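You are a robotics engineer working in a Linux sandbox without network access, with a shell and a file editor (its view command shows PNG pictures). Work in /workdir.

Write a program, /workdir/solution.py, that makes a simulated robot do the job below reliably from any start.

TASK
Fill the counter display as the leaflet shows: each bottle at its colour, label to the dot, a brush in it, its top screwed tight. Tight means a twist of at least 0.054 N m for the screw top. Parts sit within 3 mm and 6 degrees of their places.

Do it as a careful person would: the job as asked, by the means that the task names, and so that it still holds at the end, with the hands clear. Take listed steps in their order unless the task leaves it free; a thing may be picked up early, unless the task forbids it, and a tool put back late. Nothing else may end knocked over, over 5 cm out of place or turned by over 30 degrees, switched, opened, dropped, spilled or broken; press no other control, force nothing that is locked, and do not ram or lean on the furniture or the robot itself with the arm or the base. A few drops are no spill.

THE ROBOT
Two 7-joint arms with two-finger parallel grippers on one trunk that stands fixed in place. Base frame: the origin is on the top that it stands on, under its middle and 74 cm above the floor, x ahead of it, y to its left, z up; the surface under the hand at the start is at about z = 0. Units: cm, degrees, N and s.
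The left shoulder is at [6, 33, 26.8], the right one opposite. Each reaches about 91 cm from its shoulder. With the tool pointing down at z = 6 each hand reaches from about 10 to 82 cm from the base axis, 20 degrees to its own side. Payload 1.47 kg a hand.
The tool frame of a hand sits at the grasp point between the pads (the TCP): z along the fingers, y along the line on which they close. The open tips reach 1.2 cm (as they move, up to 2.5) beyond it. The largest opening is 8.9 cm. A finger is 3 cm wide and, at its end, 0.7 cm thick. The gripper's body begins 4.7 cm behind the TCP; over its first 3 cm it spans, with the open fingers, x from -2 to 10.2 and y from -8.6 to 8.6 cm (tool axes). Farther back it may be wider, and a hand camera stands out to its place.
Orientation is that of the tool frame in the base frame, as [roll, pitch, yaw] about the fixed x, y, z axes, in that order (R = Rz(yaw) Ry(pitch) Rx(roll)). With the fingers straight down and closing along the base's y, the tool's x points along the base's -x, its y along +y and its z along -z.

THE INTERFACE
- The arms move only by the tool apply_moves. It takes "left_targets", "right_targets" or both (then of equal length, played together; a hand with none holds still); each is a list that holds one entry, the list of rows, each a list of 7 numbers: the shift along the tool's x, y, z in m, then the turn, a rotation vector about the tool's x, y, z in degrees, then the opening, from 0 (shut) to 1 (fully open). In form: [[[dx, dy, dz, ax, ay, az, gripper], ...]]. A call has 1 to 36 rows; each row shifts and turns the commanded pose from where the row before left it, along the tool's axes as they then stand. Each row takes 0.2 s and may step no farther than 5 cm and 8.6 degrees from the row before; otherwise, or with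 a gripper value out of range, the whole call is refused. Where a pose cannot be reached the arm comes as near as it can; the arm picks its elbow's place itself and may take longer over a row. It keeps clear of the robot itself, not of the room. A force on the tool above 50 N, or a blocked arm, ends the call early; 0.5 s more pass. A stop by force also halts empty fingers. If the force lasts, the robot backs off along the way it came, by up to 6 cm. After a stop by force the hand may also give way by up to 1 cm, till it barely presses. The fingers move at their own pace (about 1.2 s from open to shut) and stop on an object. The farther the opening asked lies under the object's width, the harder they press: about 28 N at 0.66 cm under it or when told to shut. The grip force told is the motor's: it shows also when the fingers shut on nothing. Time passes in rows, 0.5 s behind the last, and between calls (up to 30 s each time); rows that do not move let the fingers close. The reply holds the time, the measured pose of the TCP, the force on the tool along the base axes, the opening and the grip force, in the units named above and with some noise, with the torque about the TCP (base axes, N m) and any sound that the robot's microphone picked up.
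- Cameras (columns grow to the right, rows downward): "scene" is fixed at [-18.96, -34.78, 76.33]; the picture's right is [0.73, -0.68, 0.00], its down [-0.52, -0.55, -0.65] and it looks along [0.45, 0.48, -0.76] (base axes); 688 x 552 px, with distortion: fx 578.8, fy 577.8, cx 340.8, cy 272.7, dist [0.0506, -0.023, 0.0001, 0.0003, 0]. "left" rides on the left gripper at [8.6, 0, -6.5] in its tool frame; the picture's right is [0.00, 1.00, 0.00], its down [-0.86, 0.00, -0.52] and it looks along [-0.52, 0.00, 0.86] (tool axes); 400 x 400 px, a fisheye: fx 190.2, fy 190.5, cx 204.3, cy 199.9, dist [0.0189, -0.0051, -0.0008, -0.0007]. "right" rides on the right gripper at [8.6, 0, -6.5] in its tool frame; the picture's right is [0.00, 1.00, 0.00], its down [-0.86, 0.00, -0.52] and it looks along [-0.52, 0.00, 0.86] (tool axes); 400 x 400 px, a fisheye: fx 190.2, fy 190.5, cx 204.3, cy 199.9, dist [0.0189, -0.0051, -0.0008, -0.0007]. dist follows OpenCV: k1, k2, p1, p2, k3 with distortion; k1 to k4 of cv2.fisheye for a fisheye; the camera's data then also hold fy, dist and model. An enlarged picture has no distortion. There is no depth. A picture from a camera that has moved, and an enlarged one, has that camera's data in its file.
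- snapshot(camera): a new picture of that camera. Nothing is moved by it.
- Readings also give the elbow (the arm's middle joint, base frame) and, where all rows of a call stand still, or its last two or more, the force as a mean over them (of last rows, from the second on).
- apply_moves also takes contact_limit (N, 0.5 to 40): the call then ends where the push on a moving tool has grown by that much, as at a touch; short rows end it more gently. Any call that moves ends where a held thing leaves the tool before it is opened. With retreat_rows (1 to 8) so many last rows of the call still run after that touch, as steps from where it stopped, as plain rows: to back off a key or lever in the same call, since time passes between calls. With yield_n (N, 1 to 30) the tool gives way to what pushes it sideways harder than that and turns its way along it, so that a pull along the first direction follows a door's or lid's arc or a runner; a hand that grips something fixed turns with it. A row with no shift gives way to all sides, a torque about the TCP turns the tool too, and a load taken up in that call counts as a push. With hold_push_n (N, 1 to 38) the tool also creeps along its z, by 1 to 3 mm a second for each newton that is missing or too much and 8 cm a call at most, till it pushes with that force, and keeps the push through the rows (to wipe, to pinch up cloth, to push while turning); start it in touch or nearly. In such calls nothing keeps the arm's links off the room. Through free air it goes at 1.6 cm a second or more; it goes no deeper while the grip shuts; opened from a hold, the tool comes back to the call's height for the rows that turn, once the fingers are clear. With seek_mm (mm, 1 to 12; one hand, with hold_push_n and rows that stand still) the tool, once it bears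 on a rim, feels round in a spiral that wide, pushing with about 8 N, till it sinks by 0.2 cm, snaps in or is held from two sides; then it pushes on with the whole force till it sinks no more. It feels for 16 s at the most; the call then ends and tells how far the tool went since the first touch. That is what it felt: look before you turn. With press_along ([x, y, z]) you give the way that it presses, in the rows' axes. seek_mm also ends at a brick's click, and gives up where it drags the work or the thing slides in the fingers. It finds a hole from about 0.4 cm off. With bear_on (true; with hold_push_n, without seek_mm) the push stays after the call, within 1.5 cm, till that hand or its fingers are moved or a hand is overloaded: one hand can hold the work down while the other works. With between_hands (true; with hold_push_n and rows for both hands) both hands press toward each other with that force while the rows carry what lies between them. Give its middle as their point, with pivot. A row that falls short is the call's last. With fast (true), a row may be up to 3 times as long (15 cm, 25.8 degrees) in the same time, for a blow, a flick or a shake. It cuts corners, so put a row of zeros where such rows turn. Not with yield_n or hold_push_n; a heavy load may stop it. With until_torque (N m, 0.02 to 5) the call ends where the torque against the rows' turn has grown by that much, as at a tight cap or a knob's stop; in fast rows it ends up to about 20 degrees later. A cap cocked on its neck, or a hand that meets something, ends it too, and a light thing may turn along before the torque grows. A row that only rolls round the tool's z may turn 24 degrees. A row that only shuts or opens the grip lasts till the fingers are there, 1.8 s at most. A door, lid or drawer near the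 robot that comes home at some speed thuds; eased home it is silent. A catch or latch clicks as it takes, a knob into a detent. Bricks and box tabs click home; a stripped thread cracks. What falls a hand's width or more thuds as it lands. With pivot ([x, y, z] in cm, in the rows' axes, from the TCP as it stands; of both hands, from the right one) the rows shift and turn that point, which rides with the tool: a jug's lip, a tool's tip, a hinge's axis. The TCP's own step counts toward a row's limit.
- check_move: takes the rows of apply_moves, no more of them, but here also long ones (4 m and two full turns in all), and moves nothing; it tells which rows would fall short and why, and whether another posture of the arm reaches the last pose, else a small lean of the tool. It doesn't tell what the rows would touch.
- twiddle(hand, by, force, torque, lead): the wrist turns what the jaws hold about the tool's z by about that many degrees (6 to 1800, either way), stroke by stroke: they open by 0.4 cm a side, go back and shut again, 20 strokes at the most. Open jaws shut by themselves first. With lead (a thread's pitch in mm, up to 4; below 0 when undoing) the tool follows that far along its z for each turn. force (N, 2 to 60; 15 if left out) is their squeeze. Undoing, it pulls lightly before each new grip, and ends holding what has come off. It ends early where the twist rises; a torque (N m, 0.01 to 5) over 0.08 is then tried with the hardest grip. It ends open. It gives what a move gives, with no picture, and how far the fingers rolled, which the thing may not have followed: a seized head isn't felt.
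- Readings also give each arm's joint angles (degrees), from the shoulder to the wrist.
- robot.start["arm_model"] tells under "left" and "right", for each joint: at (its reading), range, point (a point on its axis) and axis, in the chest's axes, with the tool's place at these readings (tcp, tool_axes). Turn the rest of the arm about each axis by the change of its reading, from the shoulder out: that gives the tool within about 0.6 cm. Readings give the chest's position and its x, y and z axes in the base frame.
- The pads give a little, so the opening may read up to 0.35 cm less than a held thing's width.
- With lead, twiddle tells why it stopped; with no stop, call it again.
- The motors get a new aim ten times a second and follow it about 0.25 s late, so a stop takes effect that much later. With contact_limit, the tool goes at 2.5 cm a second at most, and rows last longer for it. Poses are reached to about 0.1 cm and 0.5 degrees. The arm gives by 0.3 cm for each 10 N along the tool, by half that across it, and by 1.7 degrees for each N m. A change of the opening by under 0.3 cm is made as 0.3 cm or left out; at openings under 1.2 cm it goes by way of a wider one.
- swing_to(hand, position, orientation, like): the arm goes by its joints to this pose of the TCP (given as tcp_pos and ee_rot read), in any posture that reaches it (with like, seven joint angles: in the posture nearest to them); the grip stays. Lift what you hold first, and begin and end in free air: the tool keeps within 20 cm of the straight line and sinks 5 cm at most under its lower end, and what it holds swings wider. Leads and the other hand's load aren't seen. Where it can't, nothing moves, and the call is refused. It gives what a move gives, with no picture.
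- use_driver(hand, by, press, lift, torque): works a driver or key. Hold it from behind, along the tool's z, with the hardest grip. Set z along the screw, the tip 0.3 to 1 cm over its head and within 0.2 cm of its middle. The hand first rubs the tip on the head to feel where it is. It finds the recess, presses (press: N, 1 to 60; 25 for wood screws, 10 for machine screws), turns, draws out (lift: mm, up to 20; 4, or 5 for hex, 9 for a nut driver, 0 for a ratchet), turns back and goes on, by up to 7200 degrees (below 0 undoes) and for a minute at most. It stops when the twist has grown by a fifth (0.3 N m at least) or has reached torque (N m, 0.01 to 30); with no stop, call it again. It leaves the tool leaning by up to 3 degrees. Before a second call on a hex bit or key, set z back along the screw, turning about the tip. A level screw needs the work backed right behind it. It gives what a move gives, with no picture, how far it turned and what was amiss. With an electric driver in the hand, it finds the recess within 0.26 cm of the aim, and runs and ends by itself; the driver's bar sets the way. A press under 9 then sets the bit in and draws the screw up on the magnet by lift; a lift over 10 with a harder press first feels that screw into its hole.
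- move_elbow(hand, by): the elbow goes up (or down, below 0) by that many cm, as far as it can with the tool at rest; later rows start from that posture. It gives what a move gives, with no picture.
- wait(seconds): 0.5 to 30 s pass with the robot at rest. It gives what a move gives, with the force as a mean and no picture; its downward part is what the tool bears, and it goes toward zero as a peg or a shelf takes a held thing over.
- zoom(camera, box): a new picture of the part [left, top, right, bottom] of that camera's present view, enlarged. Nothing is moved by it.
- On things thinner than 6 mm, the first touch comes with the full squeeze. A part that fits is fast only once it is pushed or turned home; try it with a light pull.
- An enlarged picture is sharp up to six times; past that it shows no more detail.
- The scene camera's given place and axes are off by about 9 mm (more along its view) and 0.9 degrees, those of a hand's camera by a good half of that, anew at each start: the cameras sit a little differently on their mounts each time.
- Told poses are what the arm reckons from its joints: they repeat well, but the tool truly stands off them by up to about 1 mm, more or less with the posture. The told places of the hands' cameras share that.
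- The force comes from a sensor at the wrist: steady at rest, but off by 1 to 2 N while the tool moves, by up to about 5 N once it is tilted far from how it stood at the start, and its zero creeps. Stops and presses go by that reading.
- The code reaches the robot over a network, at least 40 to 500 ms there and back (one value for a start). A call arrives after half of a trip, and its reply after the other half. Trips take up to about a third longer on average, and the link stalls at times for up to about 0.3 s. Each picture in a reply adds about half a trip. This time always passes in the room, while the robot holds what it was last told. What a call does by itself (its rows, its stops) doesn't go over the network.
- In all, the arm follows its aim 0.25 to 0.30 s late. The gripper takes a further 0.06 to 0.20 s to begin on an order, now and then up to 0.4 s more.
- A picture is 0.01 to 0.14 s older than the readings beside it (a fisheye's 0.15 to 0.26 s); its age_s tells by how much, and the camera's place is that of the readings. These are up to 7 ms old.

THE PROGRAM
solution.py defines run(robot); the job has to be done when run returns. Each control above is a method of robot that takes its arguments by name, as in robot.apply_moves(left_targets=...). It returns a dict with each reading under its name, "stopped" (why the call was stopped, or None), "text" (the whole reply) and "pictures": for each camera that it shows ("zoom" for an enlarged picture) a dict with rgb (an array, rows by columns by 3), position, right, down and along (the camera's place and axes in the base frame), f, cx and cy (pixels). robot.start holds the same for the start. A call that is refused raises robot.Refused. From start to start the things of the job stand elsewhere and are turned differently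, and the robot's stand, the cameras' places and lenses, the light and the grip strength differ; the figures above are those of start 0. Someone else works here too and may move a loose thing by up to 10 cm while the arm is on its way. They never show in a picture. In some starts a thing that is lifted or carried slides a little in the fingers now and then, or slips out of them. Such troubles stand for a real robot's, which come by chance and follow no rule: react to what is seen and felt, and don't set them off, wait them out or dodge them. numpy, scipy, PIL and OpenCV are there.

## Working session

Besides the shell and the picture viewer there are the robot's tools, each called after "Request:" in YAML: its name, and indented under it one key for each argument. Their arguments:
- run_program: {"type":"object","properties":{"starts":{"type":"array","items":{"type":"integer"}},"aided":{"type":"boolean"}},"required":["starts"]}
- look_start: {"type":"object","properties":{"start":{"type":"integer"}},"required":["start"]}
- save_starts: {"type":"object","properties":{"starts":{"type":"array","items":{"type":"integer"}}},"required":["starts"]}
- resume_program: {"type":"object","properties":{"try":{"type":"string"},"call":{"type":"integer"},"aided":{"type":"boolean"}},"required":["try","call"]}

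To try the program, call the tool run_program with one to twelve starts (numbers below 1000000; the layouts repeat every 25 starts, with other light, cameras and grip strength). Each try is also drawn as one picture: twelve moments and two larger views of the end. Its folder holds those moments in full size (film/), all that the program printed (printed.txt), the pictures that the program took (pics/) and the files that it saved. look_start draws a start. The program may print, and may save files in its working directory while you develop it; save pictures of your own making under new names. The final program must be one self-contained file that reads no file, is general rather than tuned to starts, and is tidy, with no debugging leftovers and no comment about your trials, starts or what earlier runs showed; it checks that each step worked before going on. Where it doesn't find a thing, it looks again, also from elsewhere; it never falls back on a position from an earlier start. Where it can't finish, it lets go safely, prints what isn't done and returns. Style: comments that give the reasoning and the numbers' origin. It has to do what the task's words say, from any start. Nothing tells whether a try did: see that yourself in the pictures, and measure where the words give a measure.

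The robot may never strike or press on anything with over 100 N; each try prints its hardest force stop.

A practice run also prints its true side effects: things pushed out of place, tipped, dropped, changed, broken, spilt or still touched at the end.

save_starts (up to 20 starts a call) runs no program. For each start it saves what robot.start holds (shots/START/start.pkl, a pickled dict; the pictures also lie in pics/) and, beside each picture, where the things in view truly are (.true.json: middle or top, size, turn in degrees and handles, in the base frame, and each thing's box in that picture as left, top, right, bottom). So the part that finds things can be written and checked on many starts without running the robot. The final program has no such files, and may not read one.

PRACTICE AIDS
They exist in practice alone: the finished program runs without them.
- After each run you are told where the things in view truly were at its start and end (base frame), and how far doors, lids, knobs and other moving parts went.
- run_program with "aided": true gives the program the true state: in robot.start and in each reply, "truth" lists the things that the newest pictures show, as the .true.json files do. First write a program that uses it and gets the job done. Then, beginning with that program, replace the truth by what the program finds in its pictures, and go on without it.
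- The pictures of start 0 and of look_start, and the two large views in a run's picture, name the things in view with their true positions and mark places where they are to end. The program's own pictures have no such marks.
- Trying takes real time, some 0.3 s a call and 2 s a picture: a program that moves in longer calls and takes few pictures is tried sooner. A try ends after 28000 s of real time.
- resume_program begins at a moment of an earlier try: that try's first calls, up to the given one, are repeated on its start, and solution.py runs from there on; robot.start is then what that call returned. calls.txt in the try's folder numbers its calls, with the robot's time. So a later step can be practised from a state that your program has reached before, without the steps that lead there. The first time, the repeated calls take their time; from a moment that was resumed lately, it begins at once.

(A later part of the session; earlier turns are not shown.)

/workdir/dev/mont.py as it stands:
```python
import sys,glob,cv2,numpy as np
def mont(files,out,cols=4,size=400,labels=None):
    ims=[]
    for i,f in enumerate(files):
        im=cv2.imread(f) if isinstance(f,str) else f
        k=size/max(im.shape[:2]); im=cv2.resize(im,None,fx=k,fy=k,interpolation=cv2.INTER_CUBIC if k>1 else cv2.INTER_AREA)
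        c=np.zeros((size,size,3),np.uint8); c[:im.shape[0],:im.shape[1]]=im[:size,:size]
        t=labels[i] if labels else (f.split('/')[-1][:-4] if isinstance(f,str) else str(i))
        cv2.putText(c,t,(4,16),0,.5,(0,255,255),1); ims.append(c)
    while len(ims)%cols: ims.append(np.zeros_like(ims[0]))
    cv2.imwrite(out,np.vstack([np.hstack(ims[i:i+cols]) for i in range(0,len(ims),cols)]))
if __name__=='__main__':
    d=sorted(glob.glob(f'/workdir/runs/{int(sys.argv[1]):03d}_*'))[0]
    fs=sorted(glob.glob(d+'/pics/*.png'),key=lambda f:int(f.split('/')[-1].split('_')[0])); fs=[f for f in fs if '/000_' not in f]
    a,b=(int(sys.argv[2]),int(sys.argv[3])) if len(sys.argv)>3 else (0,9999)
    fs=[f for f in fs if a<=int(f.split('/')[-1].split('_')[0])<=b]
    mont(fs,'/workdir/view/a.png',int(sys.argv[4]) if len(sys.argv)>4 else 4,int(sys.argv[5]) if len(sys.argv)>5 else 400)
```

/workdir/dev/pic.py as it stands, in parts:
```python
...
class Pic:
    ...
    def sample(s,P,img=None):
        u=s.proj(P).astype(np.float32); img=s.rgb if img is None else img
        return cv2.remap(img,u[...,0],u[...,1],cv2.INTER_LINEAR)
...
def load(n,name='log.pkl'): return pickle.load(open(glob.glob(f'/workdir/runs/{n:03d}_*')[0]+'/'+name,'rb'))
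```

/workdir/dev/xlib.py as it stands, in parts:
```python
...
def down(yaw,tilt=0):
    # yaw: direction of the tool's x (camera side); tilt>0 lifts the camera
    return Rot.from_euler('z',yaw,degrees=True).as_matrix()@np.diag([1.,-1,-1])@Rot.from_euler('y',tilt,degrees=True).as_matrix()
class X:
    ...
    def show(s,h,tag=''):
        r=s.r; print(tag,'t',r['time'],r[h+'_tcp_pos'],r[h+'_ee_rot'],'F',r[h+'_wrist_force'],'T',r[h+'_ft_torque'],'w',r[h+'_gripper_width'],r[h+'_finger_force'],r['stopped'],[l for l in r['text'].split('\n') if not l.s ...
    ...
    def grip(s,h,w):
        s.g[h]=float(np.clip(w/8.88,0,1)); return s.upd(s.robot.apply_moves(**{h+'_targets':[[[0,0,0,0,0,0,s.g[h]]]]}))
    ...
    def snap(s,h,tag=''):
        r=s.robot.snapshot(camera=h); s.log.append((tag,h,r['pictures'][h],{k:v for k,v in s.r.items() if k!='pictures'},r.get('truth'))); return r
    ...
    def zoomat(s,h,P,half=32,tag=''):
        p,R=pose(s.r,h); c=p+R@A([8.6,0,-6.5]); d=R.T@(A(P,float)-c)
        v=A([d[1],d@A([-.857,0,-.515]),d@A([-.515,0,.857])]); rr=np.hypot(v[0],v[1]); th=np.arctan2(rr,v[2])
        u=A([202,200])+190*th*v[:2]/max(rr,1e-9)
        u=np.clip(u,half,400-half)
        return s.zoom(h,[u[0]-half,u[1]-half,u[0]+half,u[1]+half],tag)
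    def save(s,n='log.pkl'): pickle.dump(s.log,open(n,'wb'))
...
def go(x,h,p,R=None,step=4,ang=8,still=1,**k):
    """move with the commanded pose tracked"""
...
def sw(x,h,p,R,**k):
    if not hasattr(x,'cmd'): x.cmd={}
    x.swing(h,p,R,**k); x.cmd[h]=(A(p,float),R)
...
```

Request:
resume_program:
  try: "007_start13"
  call: 36
  aided: true

```text
start 13: the program ran to its end; ended at 301 s after 51 calls; force stops 0; side effects: none; picture: runs/008_start13/film.png
truly, at the start (base frame, cm): counter display middle [23.2, -0.6, 1.1], turned -85.0 degrees; square bottle middle [12.9, 40.9, 2.5], turned 80.0 degrees; bottle brush insert middle [22.5, -21.0, 3.4], turned -99.0 degrees; square bottle middle [9.7, -12.7, 2.5], turned 169.0 degrees; bottle brush insert middle [22.0, -24.5, 3.4], turned -99.0 degrees; square bottle middle [14.5, 27.6, 2.5], turned -159.0 degrees; bottle brush insert middle [21.4, -27.9, 3.4], turned -99.0 degrees; square bottle middle [21.1, 33.4, 2.5], turned -99.0 degrees; bottle brush insert middle [26.5, -21.6, 3.4], turned -99.0 degrees; square bottle middle [15.7, 34.8, 2.5], turned 4.0 degrees; bottle brush insert middle [25.9, -25.1, 3.4], turned -99.0 degrees; square bottle middle [25.1, -36.4, 2.5], turned -23.0 degrees; bottle brush insert middle [25.4, -28.6, 3.4], turned -99.0 degrees; header card middle [35.6, -29.7, 6.1], turned -88.0 degrees; screw top middle [12.5, 10.0, 1.0], turned 140.0 degrees; screw top middle [12.5, 21.7, 1.7], turned -62.0 degrees
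truly, at the end (base frame, cm): counter display middle [23.2, -0.6, 1.1], turned -85.0 degrees; square bottle middle [12.9, 40.9, 2.5], turned 80.0 degrees; bottle brush insert middle [23.9, -8.2, 4.5], turned -85.0 degrees; square bottle middle [9.7, -12.7, 2.5], turned 169.0 degrees; bottle brush insert middle [22.0, -24.5, 3.4], turned -99.0 degrees; square bottle middle [14.5, 27.6, 2.5], turned -159.0 degrees; bottle brush insert middle [21.4, -28.0, 3.4], turned -99.0 degrees; square bottle middle [21.1, 33.4, 2.5], turned -99.0 degrees; bottle brush insert middle [26.5, -21.7, 3.4], turned -99.0 degrees; square bottle middle [15.7, 34.8, 2.5], turned 4.0 degrees; bottle brush insert middle [25.9, -25.1, 3.4], turned -99.0 degrees; square bottle middle [23.9, -8.1, 3.7], turned -85.0 degrees; bottle brush insert middle [25.4, -28.6, 3.4], turned -99.0 degrees; header card middle [35.6, -29.7, 6.1], turned -88.0 degrees; screw top middle [12.5, 10.0, 1.0], turned 140.0 degrees; screw top middle [12.5, 21.7, 1.7], turned -62.0 degrees
.22, 8.86] [-179.4, -0.3, 120.0] F [-0.1, 0.1, 0.4] T [-0.01, -0.02, 0.0] w 2.84 0.0 the twist at the wrist rose to the torque asked for ['fingers rolled: 62.0', 'strokes: 3', 'stopped: the twist at the wrist rose to the torque asked for']
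   TRUE screw top {'centre': [12.5, 10.0, 1.0], 'yaw': 140.0, 'tilt': 90, 'foot_top_z': [0.0, 1.9]}
tw t 231.7 [24.0, -8.24, 8.84] [-179.5, -0.3, 111.7] F [0.2, 0.1, 0.2] T [-0.01, 0.03, 0.0] w 2.88 0.1 the twist at the wrist rose to the torque asked for ['fingers rolled: 2.0', 'strokes: 2', 'stopped: the twist at the wrist rose to the torque asked for']
   TRUE screw top {'centre': [12.5, 10.0, 1.0], 'yaw': 140.0, 'tilt': 90, 'foot_top_z': [0.0, 1.9]}
tw t 250.2 [23.98, -8.22, 8.78] [179.9, -0.6, 164.9] F [0.5, 0.3, 0.3] T [-0.04, 0.06, 0.0] w 2.84 0.1 the twist at the wrist rose to the torque asked for ['fingers rolled: 2.0', 'strokes: 2', 'stopped: the twist at the wrist rose to the torque asked for']
   TRUE screw top {'centre': [12.5, 10.0, 1.0], 'yaw': 140.0, 'tilt': 90, 'foot_top_z': [0.0, 1.9]}
tw t 262.7 [24.0, -8.18, 8.75] [179.9, -0.6, 157.8] F [0.3, 0.1, 0.7] T [-0.02, 0.03, 0.0] w 2.88 0.0 the twist at the wrist rose to the torque asked for ['fingers rolled: 2.0', 'strokes: 2', 'stopped: the twist at the wrist rose to the torque asked for']
   TRUE screw top {'centre': [12.5, 10.0, 1.0], 'yaw': 140.0, 'tilt': 90, 'foot_top_z': [0.0, 1.9]}
tw t 275.2 [24.01, -8.18, 8.73] [-179.9, -0.6, 151.7] F [0.1, 0.1, 0.6] T [-0.01, 0.0, 0.0] w 2.88 0.1 the twist at the wrist rose to the torque asked for ['fingers rolled: 2.0', 'strokes: 2', 'stopped: the twist at the wrist rose to the torque asked for']
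   TRUE screw top {'centre': [12.5, 10.0, 1.0], 'yaw': 140.0, 'tilt': 90, 'foot_top_z': [0.0, 1.9]}
tw t 287.7 [23.95, -8.19, 8.71] [-179.8, -0.5, 143.9] F [0.2, 0.3, 0.6] T [-0.05, 0.03, 0.0] w 2.88 0.0 the twist at the wrist rose to the torque asked for ['fingers rolled: 2.0', 'strokes: 2', 'stopped: the twist at the wrist rose to the torque asked for']
   TRUE screw top {'centre': [12.5, 10.0, 1.0], 'yaw': 140.0, 'tilt': 90, 'foot_top_z': [0.0, 1.9]}
tw t 300.1 [23.92, -8.17, 8.71] [-179.6, -0.2, 132.6] F [0.1, 0.3, 0.8] T [-0.05, 0.0, 0.0] w 2.88 0.0 the twist at the wrist rose to the torque asked for ['fingers rolled: 2.0', 'strokes: 2', 'stopped: the twist at the wrist rose to the torque asked for']
   TRUE screw top {'centre': [12.5, 10.0, 1.0], 'yaw': 140.0, 'tilt': 90, 'foot_top_z': [0.0, 1.9]}
99.21601867675781
```

```bash
cd /workdir; cut -c1-330 runs/008*/printed.txt | grep -v '^right\|^chest' | head -50;  python3 dev/mont.py 8 0 999 7 260
```

```text
   TRUE screw top {'centre': [12.5, 21.7, 1.7], 'yaw': -62.0, 'tilt': 0, 'foot_top_z': [0.0, 3.4]}
   TRUE screw top {'centre': [12.5, 21.7, 1.7], 'yaw': -62.0, 'tilt': 0, 'foot_top_z': [0.0, 3.4]}
above t 75.3 [19.35, 21.37, 8.99] [-180.0, 0.1, 0.1] F [0.2, 0.4, 0.4] T [-0.08, 0.03, 0.01] w 4.04 0.1 None []
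down t 79.0 [19.27, 21.4, 3.91] [-180.0, 0.1, 0.1] F [0.2, 0.3, 0.2] T [-0.06, 0.04, 0.01] w 4.04 0.1 None []
grip t 81.4 [19.27, 21.39, 3.91] [179.9, 0.1, 0.1] F [0.1, 0.2, 0.3] T [-0.04, 0.02, 0.01] w 1.84 21.2 None []
lift t 83.3 [19.27, 21.39, 14.97] [179.9, 0.1, 0.1] F [0.0, 0.0, 0.0] T [-0.01, 0.0, 0.0] w 1.84 21.6 None []
   TRUE screw top {'centre': [12.5, 21.7, 1.7], 'yaw': -62.0, 'tilt': 0, 'foot_top_z': [0.0, 3.4]}
hover t 87.3 [23.76, -8.1, 11.46] [179.9, 0.1, 0.1] F [0.2, 0.0, 0.3] T [-0.02, 0.04, 0.01] w 1.84 21.9 None []
   TRUE screw top {'centre': [12.5, 10.0, 1.0], 'yaw': 140.0, 'tilt': 90, 'foot_top_z': [0.0, 1.9]}
in t 91.5 [23.82, -8.11, 9.42] [179.9, 0.1, 0.1] F [0.4, 0.0, 0.5] T [0.02, 0.03, 0.01] w 1.84 21.9 stopped in row 16 (left hand): the force on the tool changed by as much as was asked; the commanded pose now lies on the row's line, as far along as the tool got ["stopped in row 16 (left hand): the force on the tool changed by as
   TRUE screw top {'centre': [12.5, 10.0, 1.0], 'yaw': 140.0, 'tilt': 90, 'foot_top_z': [0.0, 1.9]}
time: 91.5
left_tcp_pos: [23.82, -8.11, 9.42]
left_ee_rot: [179.9, 0.1, 0.1]
left_wrist_force: [0.4, 0.0, 0.5]
left_ft_torque: [0.02, 0.03, 0.01]
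left_gripper_width: 1.84
left_finger_force: 21.9
left_joint angles: [168.7, -51.2, -93.9, 127.2, -59.0, 65.1, 107.6]
left_elbow: [29.61, 32.4, 44.9]
left joints allow a turn about the tool's z of: [290.0, -80.0]
stopped in row 16 (left hand): the force on the tool changed by as much as was asked; the commanded pose now lies on the row's line, as far along as the tool got
tw t 99.2 [23.86, -8.11, 9.37] [179.9, 0.2, -89.9] F [0.3, -0.1, 0.4] T [0.01, 0.05, 0.01] w 2.88 0.1 None ['fingers rolled: 90.0', 'strokes: 2']
   TRUE screw top {'centre': [12.5, 10.0, 1.0], 'yaw': 140.0, 'tilt': 90, 'foot_top_z': [0.0, 1.9]}
tw t 107.5 [23.87, -8.11, 9.29] [180.0, 0.1, 179.8] F [-0.1, 0.1, 0.5] T [-0.02, -0.01, 0.01] w 2.88 0.1 None ['fingers rolled: 90.0', 'strokes: 2']
   TRUE screw top {'centre': [12.5, 10.0, 1.0], 'yaw': 140.0, 'tilt': 90, 'foot_top_z': [0.0, 1.9]}
tw t 116.2 [23.87, -8.15, 9.21] [-179.8, 0.0, 89.9] F [0.0, 0.1, 0.4] T [-0.03, 0.0, 0.01] w 2.88 0.0 None ['fingers rolled: 90.0', 'strokes: 2']
   TRUE screw top {'centre': [12.5, 10.0, 1.0], 'yaw': 140.0, 'tilt': 90, 'foot_top_z': [0.0, 1.9]}
tw t 137.1 [23.89, -8.22, 9.17] [-179.7, 0.1, 119.9] F [0.1, 0.2, 0.3] T [-0.03, 0.02, 0.01] w 2.84 0.1 None ['fingers rolled: 90.0', 'strokes: 2']
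   TRUE screw top {'centre': [12.5, 10.0, 1.0], 'yaw': 140.0, 'tilt': 90, 'foot_top_z': [0.0, 1.9]}
tw t 151.2 [23.93, -8.18, 9.05] [-179.6, 0.2, 90.3] F [-0.2, -0.1, 0.2] T [0.01, -0.03, 0.01] w 2.88 0.1 None ['fingers rolled: 90.0', 'strokes: 2']
   TRUE screw top {'centre': [12.5, 10.0, 1.0], 'yaw': 140.0, 'tilt': 90, 'foot_top_z': [0.0, 1.9]}
tw t 171.9 [23.94, -8.16, 8.92] [-179.6, -0.4, 120.5] F [0.1, 0.1, 0.1] T [-0.02, 0.01, 0.0] w 2.84 0.2 None ['fingers rolled: 90.0', 'strokes: 2']
   TRUE screw top {'centre': [12.5, 10.0, 1.0], 'yaw': 140.0, 'tilt': 90, 'foot_top_z': [0.0, 1.9]}
tw t 185.6 [23.93, -8.17, 8.96] [-179.5, 0.0, 90.4] F [0.0, 0.1, 0.3] T [-0.03, 0.0, 0.01] w 2.88 0.1 None ['fingers rolled: 90.0', 'strokes: 2']
   TRUE screw top {'centre': [12.5, 10.0, 1.0], 'yaw': 140.0, 'tilt': 90, 'foot_top_z': [0.0, 1.9]}
tw t 213.3 [24.01, -8.22, 8.86] [-179.4, -0.3, 120.0] F [-0.1, 0.1, 0.4] T [-0.01, -0.02, 0.0] w 2.84 0.0 the twist at the wrist rose to the torque asked for ['fingers rolled: 62.0', 'strokes: 3', 'stopped: the twist at the wrist rose to the torque asked for']
   TRUE screw top {'centre': [12.5, 10.0, 1.0], 'yaw': 140.0, 'tilt': 90, 'foot_top_z': [0.0, 1.9]}
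tw t 231.7 [24.0, -8.24, 8.84] [-179.5, -0.3, 111.7] F [0.2, 0.1, 0.2] T [-0.01, 0.03, 0.0] w 2.88 0.1 the twist at the wrist rose to the torque asked for ['fingers rolled: 2.0', 'strokes: 2', 'stopped: the twist at the wrist rose to the torque asked for']
   TRUE screw top {'centre': [12.5, 10.0, 1.0], 'yaw': 140.0, 'tilt': 90, 'foot_top_z': [0.0, 1.9]}
tw t 250.2 [23.98, -8.22, 8.78] [179.9, -0.6, 164.9] F [0.5, 0.3, 0.3] T [-0.04, 0.06, 0.0] w 2.84 0.1 the twist at the wrist rose to the torque asked for ['fingers rolled: 2.0', 'strokes: 2', 'stopped: the twist at the wrist rose to the torque asked for']
   TRUE screw top {'centre': [12.5, 10.0, 1.0], 'yaw': 140.0, 'tilt': 90, 'foot_top_z': [0.0, 1.9]}
tw t 262.7 [24.0, -8.18, 8.75] [179.9, -0.6, 157.8] F [0.3, 0.1, 0.7] T [-0.02, 0.03, 0.0] w 2.88 0.0 the twist at the wrist rose to the torque asked for ['fingers rolled: 2.0', 'strokes: 2', 'stopped: the twist at the wrist rose to the torque asked for']
   TRUE screw top {'centre': [12.5, 10.0, 1.0], 'yaw': 140.0, 'tilt': 90, 'foot_top_z': [0.0, 1.9]}
tw t 275.2 [24.01, -8.18, 8.73] [-179.9, -0.6, 151.7] F [0.1, 0.1, 0.6] T [-0.01, 0.0, 0.0] w 2.88 0.1 the twist at the wrist rose to the torque asked for ['fingers rolled: 2.0', 'strokes: 2', 'stopped: the twist at the wrist rose to the torque asked for']
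   TRUE screw top {'centre': [12.5, 10.0, 1.0], 'yaw': 140.0, 'tilt': 90, 'foot_top_z': [0.0, 1.9]}
tw t 287.7 [23.95, -8.19, 8.71] [-179.8, -0.5, 143.9] F [0.2, 0.3, 0.6] T [-0.05, 0.03, 0.0] w 2.88 0.0 the twist at the wrist rose to the torque asked for ['fingers rolled: 2.0', 'strokes: 2', 'stopped: the twist at the wrist rose to the torque asked for']
   TRUE screw top {'centre': [12.5, 10.0, 1.0], 'yaw': 140.0, 'tilt': 90, 'foot_top_z': [0.0, 1.9]}
tw t 300.1 [23.92, -8.17, 8.71] [-179.6, -0.2, 132.6] F [0.1, 0.3, 0.8] T [-0.05, 0.0, 0.0] w 2.88 0.0 the twist at the wrist rose to the torque asked for ['fingers rolled: 2.0', 'strokes: 2', 'stopped: the twist at the wrist rose to the torque asked for']
   TRUE screw top {'centre': [12.5, 10.0, 1.0], 'yaw': 140.0, 'tilt': 90, 'foot_top_z': [0.0, 1.9]}
```

View /workdir/view/a.png

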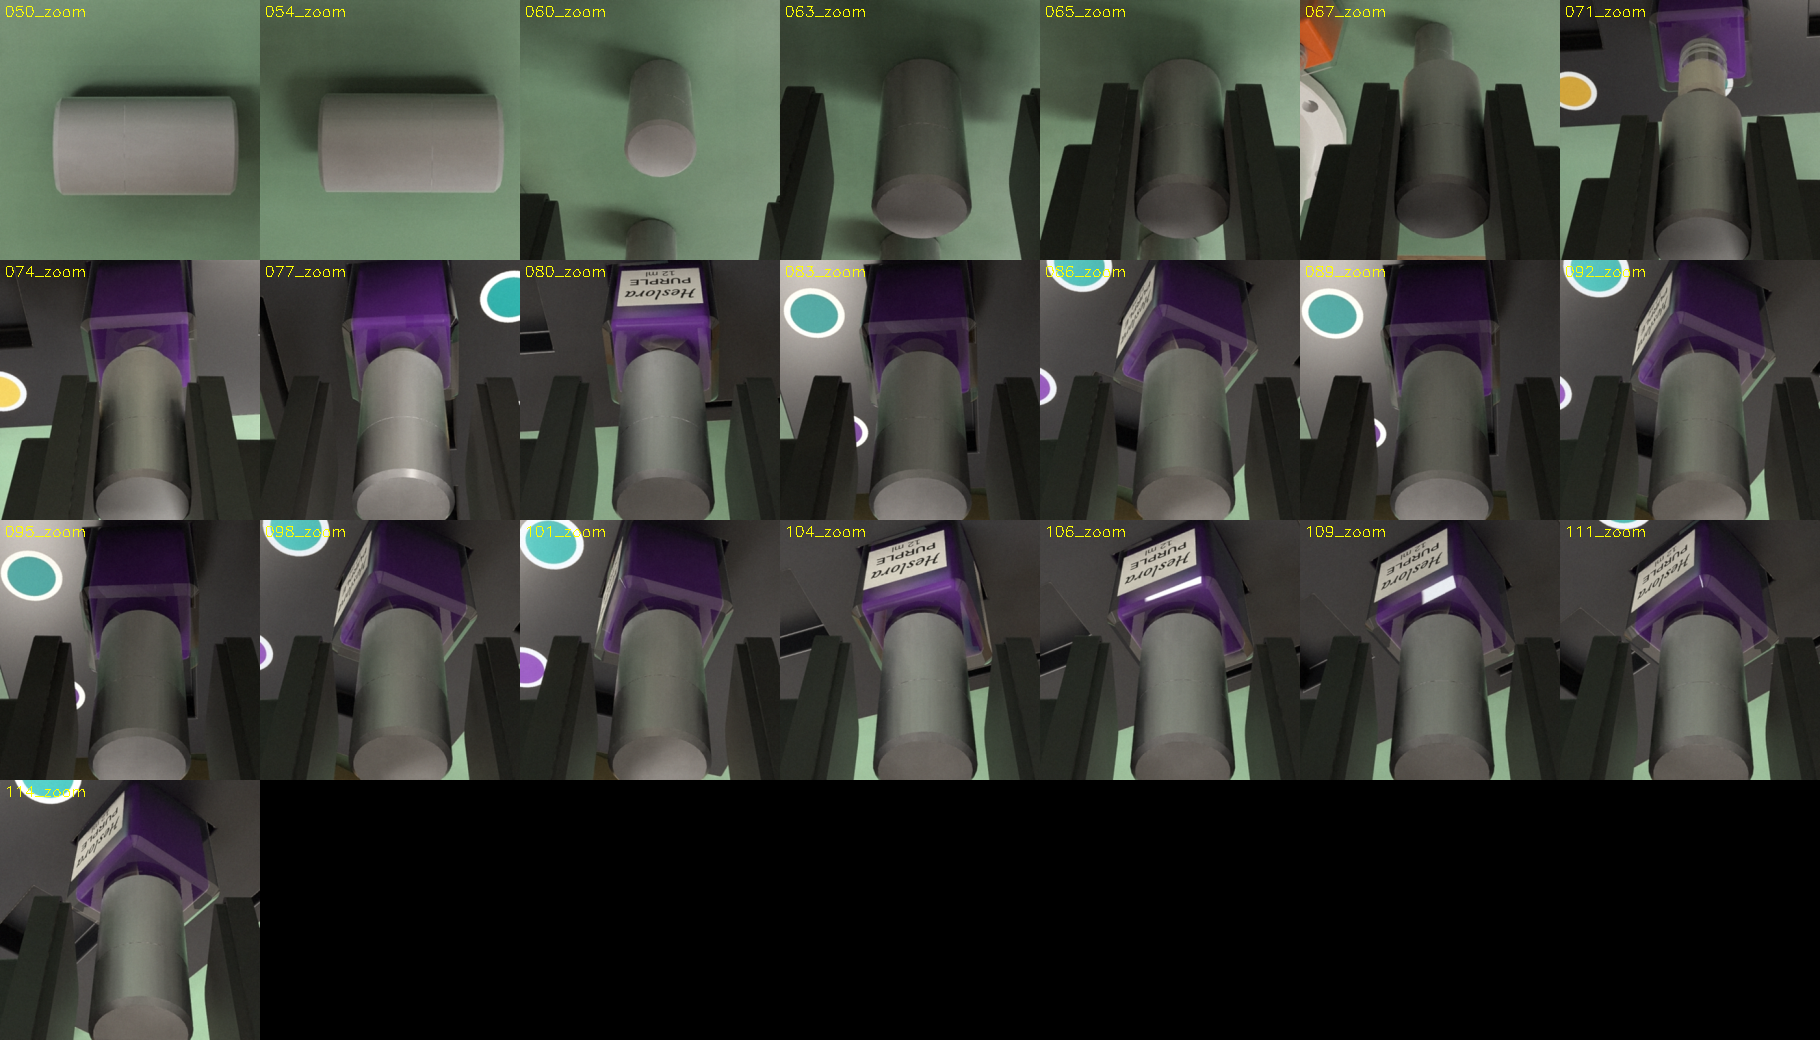

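```bash
cd /workdir; cat > dev/kin0.py <<'EOF'
import numpy as np
from scipy.spatial.transform import Rotation as Rot
A=np.array
class Kin:
    def __init__(s,start,h):
        m=start['arm_model'][h]; s.at=np.radians(m['at']); s.lim=np.radians(m['range']); C=A(start['chest axes']).T; c=A(start['chest position'])
        s.pt=A(m['point'])@C.T+c; s.ax=A(m['axis'])@C.T; s.ax/=np.linalg.norm(s.ax,axis=1)[:,None]; s.tcp=C@m['tcp']+c; s.Rt=C@A(m['tool_axes']).T
    def fk(s,q):
        R=np.eye(3); t=np.zeros(3); P=[];X=[]
        for i in range(7):
            P.append(R@s.pt[i]+t); X.append(R@s.ax[i])
            Ri=Rot.from_rotvec(s.ax[i]*(q[i]-s.at[i])).as_matrix(); t=t+R@(s.pt[i]-Ri@s.pt[i]); R=R@Ri
        return R@s.tcp+t,R@s.Rt,A(P),A(X)
EOF
cd dev; python3 - <<'EOF'
from pic import *; from kin0 import *
np.set_printoptions(precision=3,suppress=True,linewidth=200)
for st in (13,0,5):
  s=pickle.load(open(f'../shots/{st}/start.pkl','rb'))
  for h in('left','right'):
    k=Kin(s,h); p,R,P,X=k.fk(np.zeros(7)); print(h,p,R.tolist() and R.round(3).tolist()); print(np.c_[P,X].T) if st==13 else 0
s=pickle.load(open(f'../shots/13/start.pkl','rb'))
for tag,h,d,r,_ in load(6)[::3]:
    k=Kin(s,h); p,R,P,X=k.fk(np.radians(r[h+'_joint angles'])); print(h,r[h+'_joint angles'],p-r[h+'_tcp_pos'])
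EOF
cd ..; cat > dev/e5.py <<'EOF'
def run(robot):
    x=X(robot); t0=time.time()
    def aim(h,c,P,roll=0):
        al=A(P,float)-c; al/=np.linalg.norm(al); r=np.cross(al,[0,0,1.]); r=-r/np.linalg.norm(r); dn=np.cross(al,r)
        Rc=np.c_[r,dn,al]; M=A([[0,1,0],[-.856,0,-.517],[-.517,0,.856]]).T; u,_,v=np.linalg.svd(M); R=Rc@(u@v).T
        return A(c,float)-R@A([8.6,0,-6.45]),R
    for yaw in(180,90):
        sw(x,'left',[30,25,22],down(yaw),like=[0,0,0,60,0,60,yaw-180])
        if yaw==180:
            p,R=aim('right',[30,-18,32],[30,25,36]); print(p); sw(x,'right',p,R); x.show('right'); print(x.r['right_joint angles'])
        for w in(8.88,3):
            x.grip('left',w); go(x,'right',p,R); x.zoomat('right',[30,25,29],55,f'g{yaw}'); x.zoomat('right',[30,25,21.5],25,f'f{yaw}')
        x.zoomat('right',[30,25,45],75,f'w{yaw}'); x.snap('right','all')
    sw(x,'left',[25,55,30],down(180))
    for c,P in [([28,-18,25],[0,0,10]),([35,0,25],[0,0,10]),([0,-17,30],[0,0,10]),([30,-5,35],[55,5,10]),([30,-30,35],[55,5,10]),([35,-20,35],[55,-35,10])]:
        p,R=aim('right',c,P)
        try: sw(x,'right',p,R)
        except robot.Refused as e: print(c,e); continue
        go(x,'right',p,R); x.snap('right','room'); x.zoomat('right',P,90,'room')
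    x.save(); print(time.time()-t0)
EOF
cat dev/xlib.py dev/e5.py > solution.py
```

```text
left [ -4.113  32.995 115.022] [[-1.0, 0.0, 0.0], [-0.0, -1.0, -0.0], [0.0, -0.0, 1.0]]
[[  5.99    5.99    5.986  11.239   3.493   3.493  -4.114]
 [ 33.     33.     33.004  33.003  33.001  33.001  32.996]
 [ 26.79   26.79   56.091  56.095  90.342  90.342 100.042]
 [  0.      0.     -0.     -0.     -0.     -0.     -0.   ]
 [  0.      1.     -0.      1.      0.      1.      0.   ]
 [ -1.      0.     -1.     -0.     -1.      0.     -1.   ]]
right [ -4.118 -33.    115.024] [[-1.0, -0.0, -0.0], [0.0, -1.0, 0.0], [-0.0, 0.0, 1.0]]
[[  5.99    5.99    5.986  11.235   3.487   3.487  -4.113]
 [-33.    -33.    -32.998 -32.995 -32.992 -32.992 -32.999]
 [ 26.79   26.79   56.095  56.094  90.349  90.349 100.044]
 [  0.      0.     -0.      0.     -0.      0.     -0.   ]
 [  0.      1.     -0.      1.      0.      1.      0.   ]
 [  1.      0.      1.      0.      1.      0.      1.   ]]
left [ -4.117  32.988 115.026] [[-1.0, 0.0, 0.0], [-0.0, -1.0, -0.0], [0.0, -0.0, 1.0]]
right [ -4.099 -32.994 115.023] [[-1.0, 0.0, 0.0], [-0.0, -1.0, 0.0], [0.0, 0.0, 1.0]]
left [ -4.097  32.994 115.03 ] [[-1.0, 0.0, -0.0], [-0.0, -1.0, -0.0], [-0.0, -0.0, 1.0]]
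right [ -4.071 -33.006 115.037] [[-1.0, 0.0, 0.0], [-0.0, -1.0, 0.0], [0.0, 0.0, 1.0]]
right [82.1, -20.1, -14.1, 145.2, -6.0, 54.5, -107.9] [-0.019 -0.004 -0.005]
right [80.3, -6.2, -0.6, 144.9, -30.6, 41.9, -77.3] [ 0.025 -0.032 -0.015]
right [68.5, -5.0, -21.9, 142.0, 14.8, 57.6, -142.9] [-0.038  0.017  0.016]
right [31.2, -20.3, 34.2, 146.0, 14.2, 51.6, -65.2] [0.017 0.016 0.011]
right [10.0, -38.0, 52.6, 153.4, 35.7, 57.6, -10.3] [-0.027 -0.017 -0.033]
right [-7.0, -44.6, 66.1, 143.0, 44.7, 66.6, 29.6] [-0.008  0.027  0.021]
right [38.5, 6.0, 16.1, 130.5, 21.4, 60.3, 41.2] [ 0.026 -0.009  0.028]
right [-17.7, -52.7, 77.0, 141.8, 56.3, 68.6, 152.5] [-0.011 -0.019 -0.039]
left [47.0, -18.4, 20.4, 143.2, 7.6, 54.3, -117.8] [-0.014  0.044 -0.004]
left [47.0, -28.5, 32.2, 162.8, -7.6, 37.3, -97.6] [ 0.007 -0.014  0.015]
left [46.9, 10.3, 9.3, 124.5, 17.6, 58.0, -134.7] [-0.026  0.007 -0.028]
left [38.7, -16.4, 27.5, 144.0, 9.6, 50.9, -60.8] [ 0.005  0.046 -0.005]
left [54.5, -6.9, 12.7, 142.9, -5.4, 57.9, -19.6] [-0.008  0.05  -0.021]
left [52.9, -6.8, 16.2, 139.7, 2.9, 47.0, 22.0] [-0.04   0.034 -0.052]
left [25.5, -18.7, 39.8, 143.6, 15.2, 52.1, 54.2] [-0.021  0.029 -0.021]
left [20.5, -0.7, 29.9, 138.1, 22.2, 60.9, 36.2] [-0.041  0.031 -0.048]
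left [10.0, 45.4, 80.5, 116.5, 129.5, -65.2, 63.7] [ 0.04   0.032 -0.045]
```

Request:
run_program:
  starts: [13]

```text
start 13: the program crashed; ended at 16 s after 13 calls; force stops 0; side effects: none; picture: runs/009_start13/film.png
truly, at the start (base frame, cm): counter display middle [23.2, -0.6, 1.1], turned -85.0 degrees; square bottle middle [12.9, 40.9, 2.5], turned 80.0 degrees; bottle brush insert middle [22.5, -21.0, 3.4], turned -99.0 degrees; square bottle middle [9.7, -12.7, 2.5], turned 169.0 degrees; bottle brush insert middle [22.0, -24.5, 3.4], turned -99.0 degrees; square bottle middle [14.5, 27.6, 2.5], turned -159.0 degrees; bottle brush insert middle [21.4, -27.9, 3.4], turned -99.0 degrees; square bottle middle [21.1, 33.4, 2.5], turned -99.0 degrees; bottle brush insert middle [26.5, -21.6, 3.4], turned -99.0 degrees; square bottle middle [15.7, 34.8, 2.5], turned 4.0 degrees; bottle brush insert middle [25.9, -25.1, 3.4], turned -99.0 degrees; square bottle middle [25.1, -36.4, 2.5], turned -23.0 degrees; bottle brush insert middle [25.4, -28.6, 3.4], turned -99.0 degrees; header card middle [35.6, -29.7, 6.1], turned -88.0 degrees; screw top middle [12.5, 10.0, 1.0], turned 140.0 degrees; screw top middle [12.5, 21.7, 1.7], turned -62.0 degrees
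truly, at the end (base frame, cm): counter display middle [23.2, -0.6, 1.1], turned -85.0 degrees; square bottle middle [12.9, 40.9, 2.5], turned 80.0 degrees; bottle brush insert middle [22.5, -21.0, 3.4], turned -99.0 degrees; square bottle middle [9.7, -12.7, 2.5], turned 169.0 degrees; bottle brush insert middle [22.0, -24.5, 3.4], turned -99.0 degrees; square bottle middle [14.5, 27.6, 2.5], turned -159.0 degrees; bottle brush insert middle [21.4, -27.9, 3.4], turned -99.0 degrees; square bottle middle [21.1, 33.4, 2.5], turned -99.0 degrees; bottle brush insert middle [26.5, -21.6, 3.4], turned -99.0 degrees; square bottle middle [15.7, 34.8, 2.5], turned 4.0 degrees; bottle brush insert middle [25.9, -25.1, 3.4], turned -99.0 degrees; square bottle middle [25.1, -36.4, 2.5], turned -23.0 degrees; bottle brush insert middle [25.4, -28.6, 3.4], turned -99.0 degrees; header card middle [35.6, -29.7, 6.1], turned -88.0 degrees; screw top middle [12.5, 10.0, 1.0], turned 140.0 degrees; screw top middle [12.5, 21.7, 1.7], turned -62.0 degrees
[30.         -8.44855677 36.93279152]
 t 8.5 [29.97, -8.46, 36.94] [-179.9, 63.9, -89.9] F [0.2, 0.7, 0.0] T [-0.02, -0.02, -0.01] w 8.88 0.1 None []
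[2.2, -48.3, 4.9, 152.7, 69.2, 79.8, 78.8]
Traceback (most recent call last):
  File "solution.py", line 75, in run
    sw(x,'left',[30,25,22],down(yaw),like=[0,0,0,60,0,60,yaw-180])
    ~~^^^^^^^^^^^^^^^^^^^^^^^^^^^^^^^^^^^^^^^^^^^^^^^^^^^^^^^^^^^^
  File "solution.py", line 62, in sw
    x.swing(h,p,R,**k); x.cmd[h]=(A(p,float),R)
    ~~~~~~~^^^^^^^^^^^
  File "solution.py", line 34, in swing
    return s.upd(s.robot.swing_to(hand=h,position=[float(v) for v in p],orientation=[float(v) for v in Rot.from_matrix(R).as_euler('xyz',degrees=True)],**k))
                 ~~~~~~~~~~~~~~~~^^^^^^^^^^^^^^^^^^^^^^^^^^^^^^^^^^^^^^^^^^^^^^^^^^^^^^^^^^^^^^^^^^^^^^^^^^^^^^^^^^^^^^^^^^^^^^^^^^^^^^^^^^^^^^^^^^^^^^^^^^^
Refused: it found no way there; nothing moved
```

```bash
cd /workdir;  python3 dev/mont.py 9 0 999 6 300
```

```text
(no output)
```

View /workdir/view/a.png

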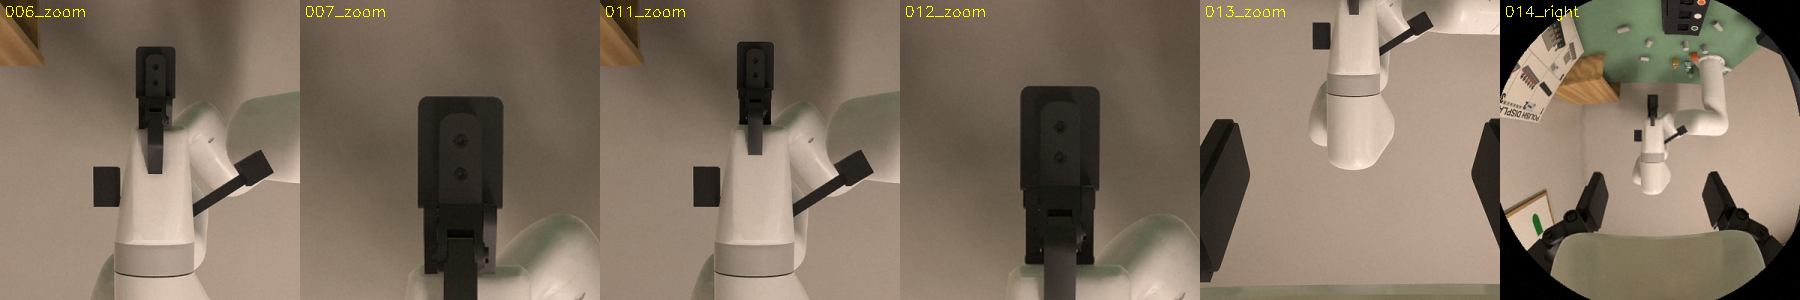

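```bash
cd /workdir; python3 - <<'EOF'
s=open('dev/e5.py').read()
s=s.replace("sw(x,'left',[30,25,22],down(yaw),like=[0,0,0,60,0,60,yaw-180])","(sw if yaw==180 else go)(x,'left',[30,25,22],down(yaw)); print(x.r['left_joint angles'])").replace("for yaw in(180,90)","for yaw in(180,270)")
s=s.replace("sw(x,'left',[25,55,30],down(180))","go(x,'left',[30,55,30],down(270))")
open('dev/e5.py','w').write(s)
EOF
cat dev/xlib.py dev/e5.py > solution.py
```

```text
(no output)
```

Request:
run_program:
  starts: [13]

```text
start 13: the program ran to its end; ended at 55 s after 48 calls; force stops 0; side effects: none; picture: runs/010_start13/film.png
truly, at the start (base frame, cm): counter display middle [23.2, -0.6, 1.1], turned -85.0 degrees; square bottle middle [12.9, 40.9, 2.5], turned 80.0 degrees; bottle brush insert middle [22.5, -21.0, 3.4], turned -99.0 degrees; square bottle middle [9.7, -12.7, 2.5], turned 169.0 degrees; bottle brush insert middle [22.0, -24.5, 3.4], turned -99.0 degrees; square bottle middle [14.5, 27.6, 2.5], turned -159.0 degrees; bottle brush insert middle [21.4, -27.9, 3.4], turned -99.0 degrees; square bottle middle [21.1, 33.4, 2.5], turned -99.0 degrees; bottle brush insert middle [26.5, -21.6, 3.4], turned -99.0 degrees; square bottle middle [15.7, 34.8, 2.5], turned 4.0 degrees; bottle brush insert middle [25.9, -25.1, 3.4], turned -99.0 degrees; square bottle middle [25.1, -36.4, 2.5], turned -23.0 degrees; bottle brush insert middle [25.4, -28.6, 3.4], turned -99.0 degrees; header card middle [35.6, -29.7, 6.1], turned -88.0 degrees; screw top middle [12.5, 10.0, 1.0], turned 140.0 degrees; screw top middle [12.5, 21.7, 1.7], turned -62.0 degrees
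truly, at the end (base frame, cm): counter display middle [23.2, -0.6, 1.1], turned -85.0 degrees; square bottle middle [12.9, 40.9, 2.5], turned 80.0 degrees; bottle brush insert middle [22.5, -21.0, 3.4], turned -99.0 degrees; square bottle middle [9.7, -12.7, 2.5], turned 169.0 degrees; bottle brush insert middle [22.0, -24.5, 3.4], turned -99.0 degrees; square bottle middle [14.5, 27.6, 2.5], turned -159.0 degrees; bottle brush insert middle [21.4, -27.9, 3.4], turned -99.0 degrees; square bottle middle [21.1, 33.4, 2.5], turned -99.0 degrees; bottle brush insert middle [26.5, -21.6, 3.4], turned -99.0 degrees; square bottle middle [15.7, 34.8, 2.5], turned 4.0 degrees; bottle brush insert middle [25.9, -25.1, 3.4], turned -99.0 degrees; square bottle middle [25.1, -36.4, 2.5], turned -23.0 degrees; bottle brush insert middle [25.4, -28.6, 3.4], turned -99.0 degrees; header card middle [35.6, -29.7, 6.1], turned -88.0 degrees; screw top middle [12.5, 10.0, 1.0], turned 140.0 degrees; screw top middle [12.5, 21.7, 1.7], turned -62.0 degrees
[42.5, -48.2, -19.8, 154.9, -15.6, 72.2, -146.2]
[30.         -8.44855677 36.93279152]
 t 7.4 [30.03, -8.44, 36.94] [180.0, 64.2, -89.9] F [0.1, 1.0, -0.1] T [-0.03, -0.03, -0.03] w 8.88 0.0 None []
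[2.2, -48.2, 4.9, 152.8, 69.6, 79.8, 78.5]
[20.3, -45.2, -1.5, 155.3, -1.2, 70.0, -70.3]
22.6606707572937
```

```bash
cd /workdir/dev; cat > t3.py <<'EOF'
from pic import *
L=load(10); fix=pickle.load(open('fix13_right.pkl','rb'))[:6]
ims=[]
for tags in(('g180','w180'),('g270','w270')):
  for k in (0,1):
    gx=np.arange(-14,14,.05); gz=np.arange(-3.5,32,.05)
    P=A([30,25,22.])+gx[None,:,None]*A([1.,0,0])+gz[::-1,None,None]*A([0,0,1.])
    im=Pic([l for l in L if l[0]==tags[1]][0][2],fix).sample(P); a=Pic([l for l in L if l[0]==tags[0]][k][2],fix).sample(P); m=ndimage.binary_erosion(a.sum(2)>0,iterations=3); im[m]=a[m]
    im=(255*(im/255.)**.6).astype(np.uint8); g=im.copy()
    for v in range(-14,15,2): cv2.line(g,(int((v+14)/.05),0),(int((v+14)/.05),999),(0,255,255) if v%10 else (255,0,0))
    for v in range(-2,32,2): y=int((32-v)/.05); cv2.line(g,(0,y),(999,y),(0,255,255) if v%10 else (255,0,0))
    ims.append(cv2.addWeighted(im,.75,g,.25,0))
cv2.imwrite('../view/a.png',np.hstack(ims[1:])[:,:,::-1])
EOF
python3 t3.py; cd ..; python3 - <<'EOF'
import sys; sys.path.insert(0,'dev')
from mont import *; from pic import load
L=load(10); mont([l[2]['rgb'][::-1,::-1,::-1].copy() for l in L if l[0] in('room','all')],'view/b.png',5,380)
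EOF
```

```text
(no output)
```

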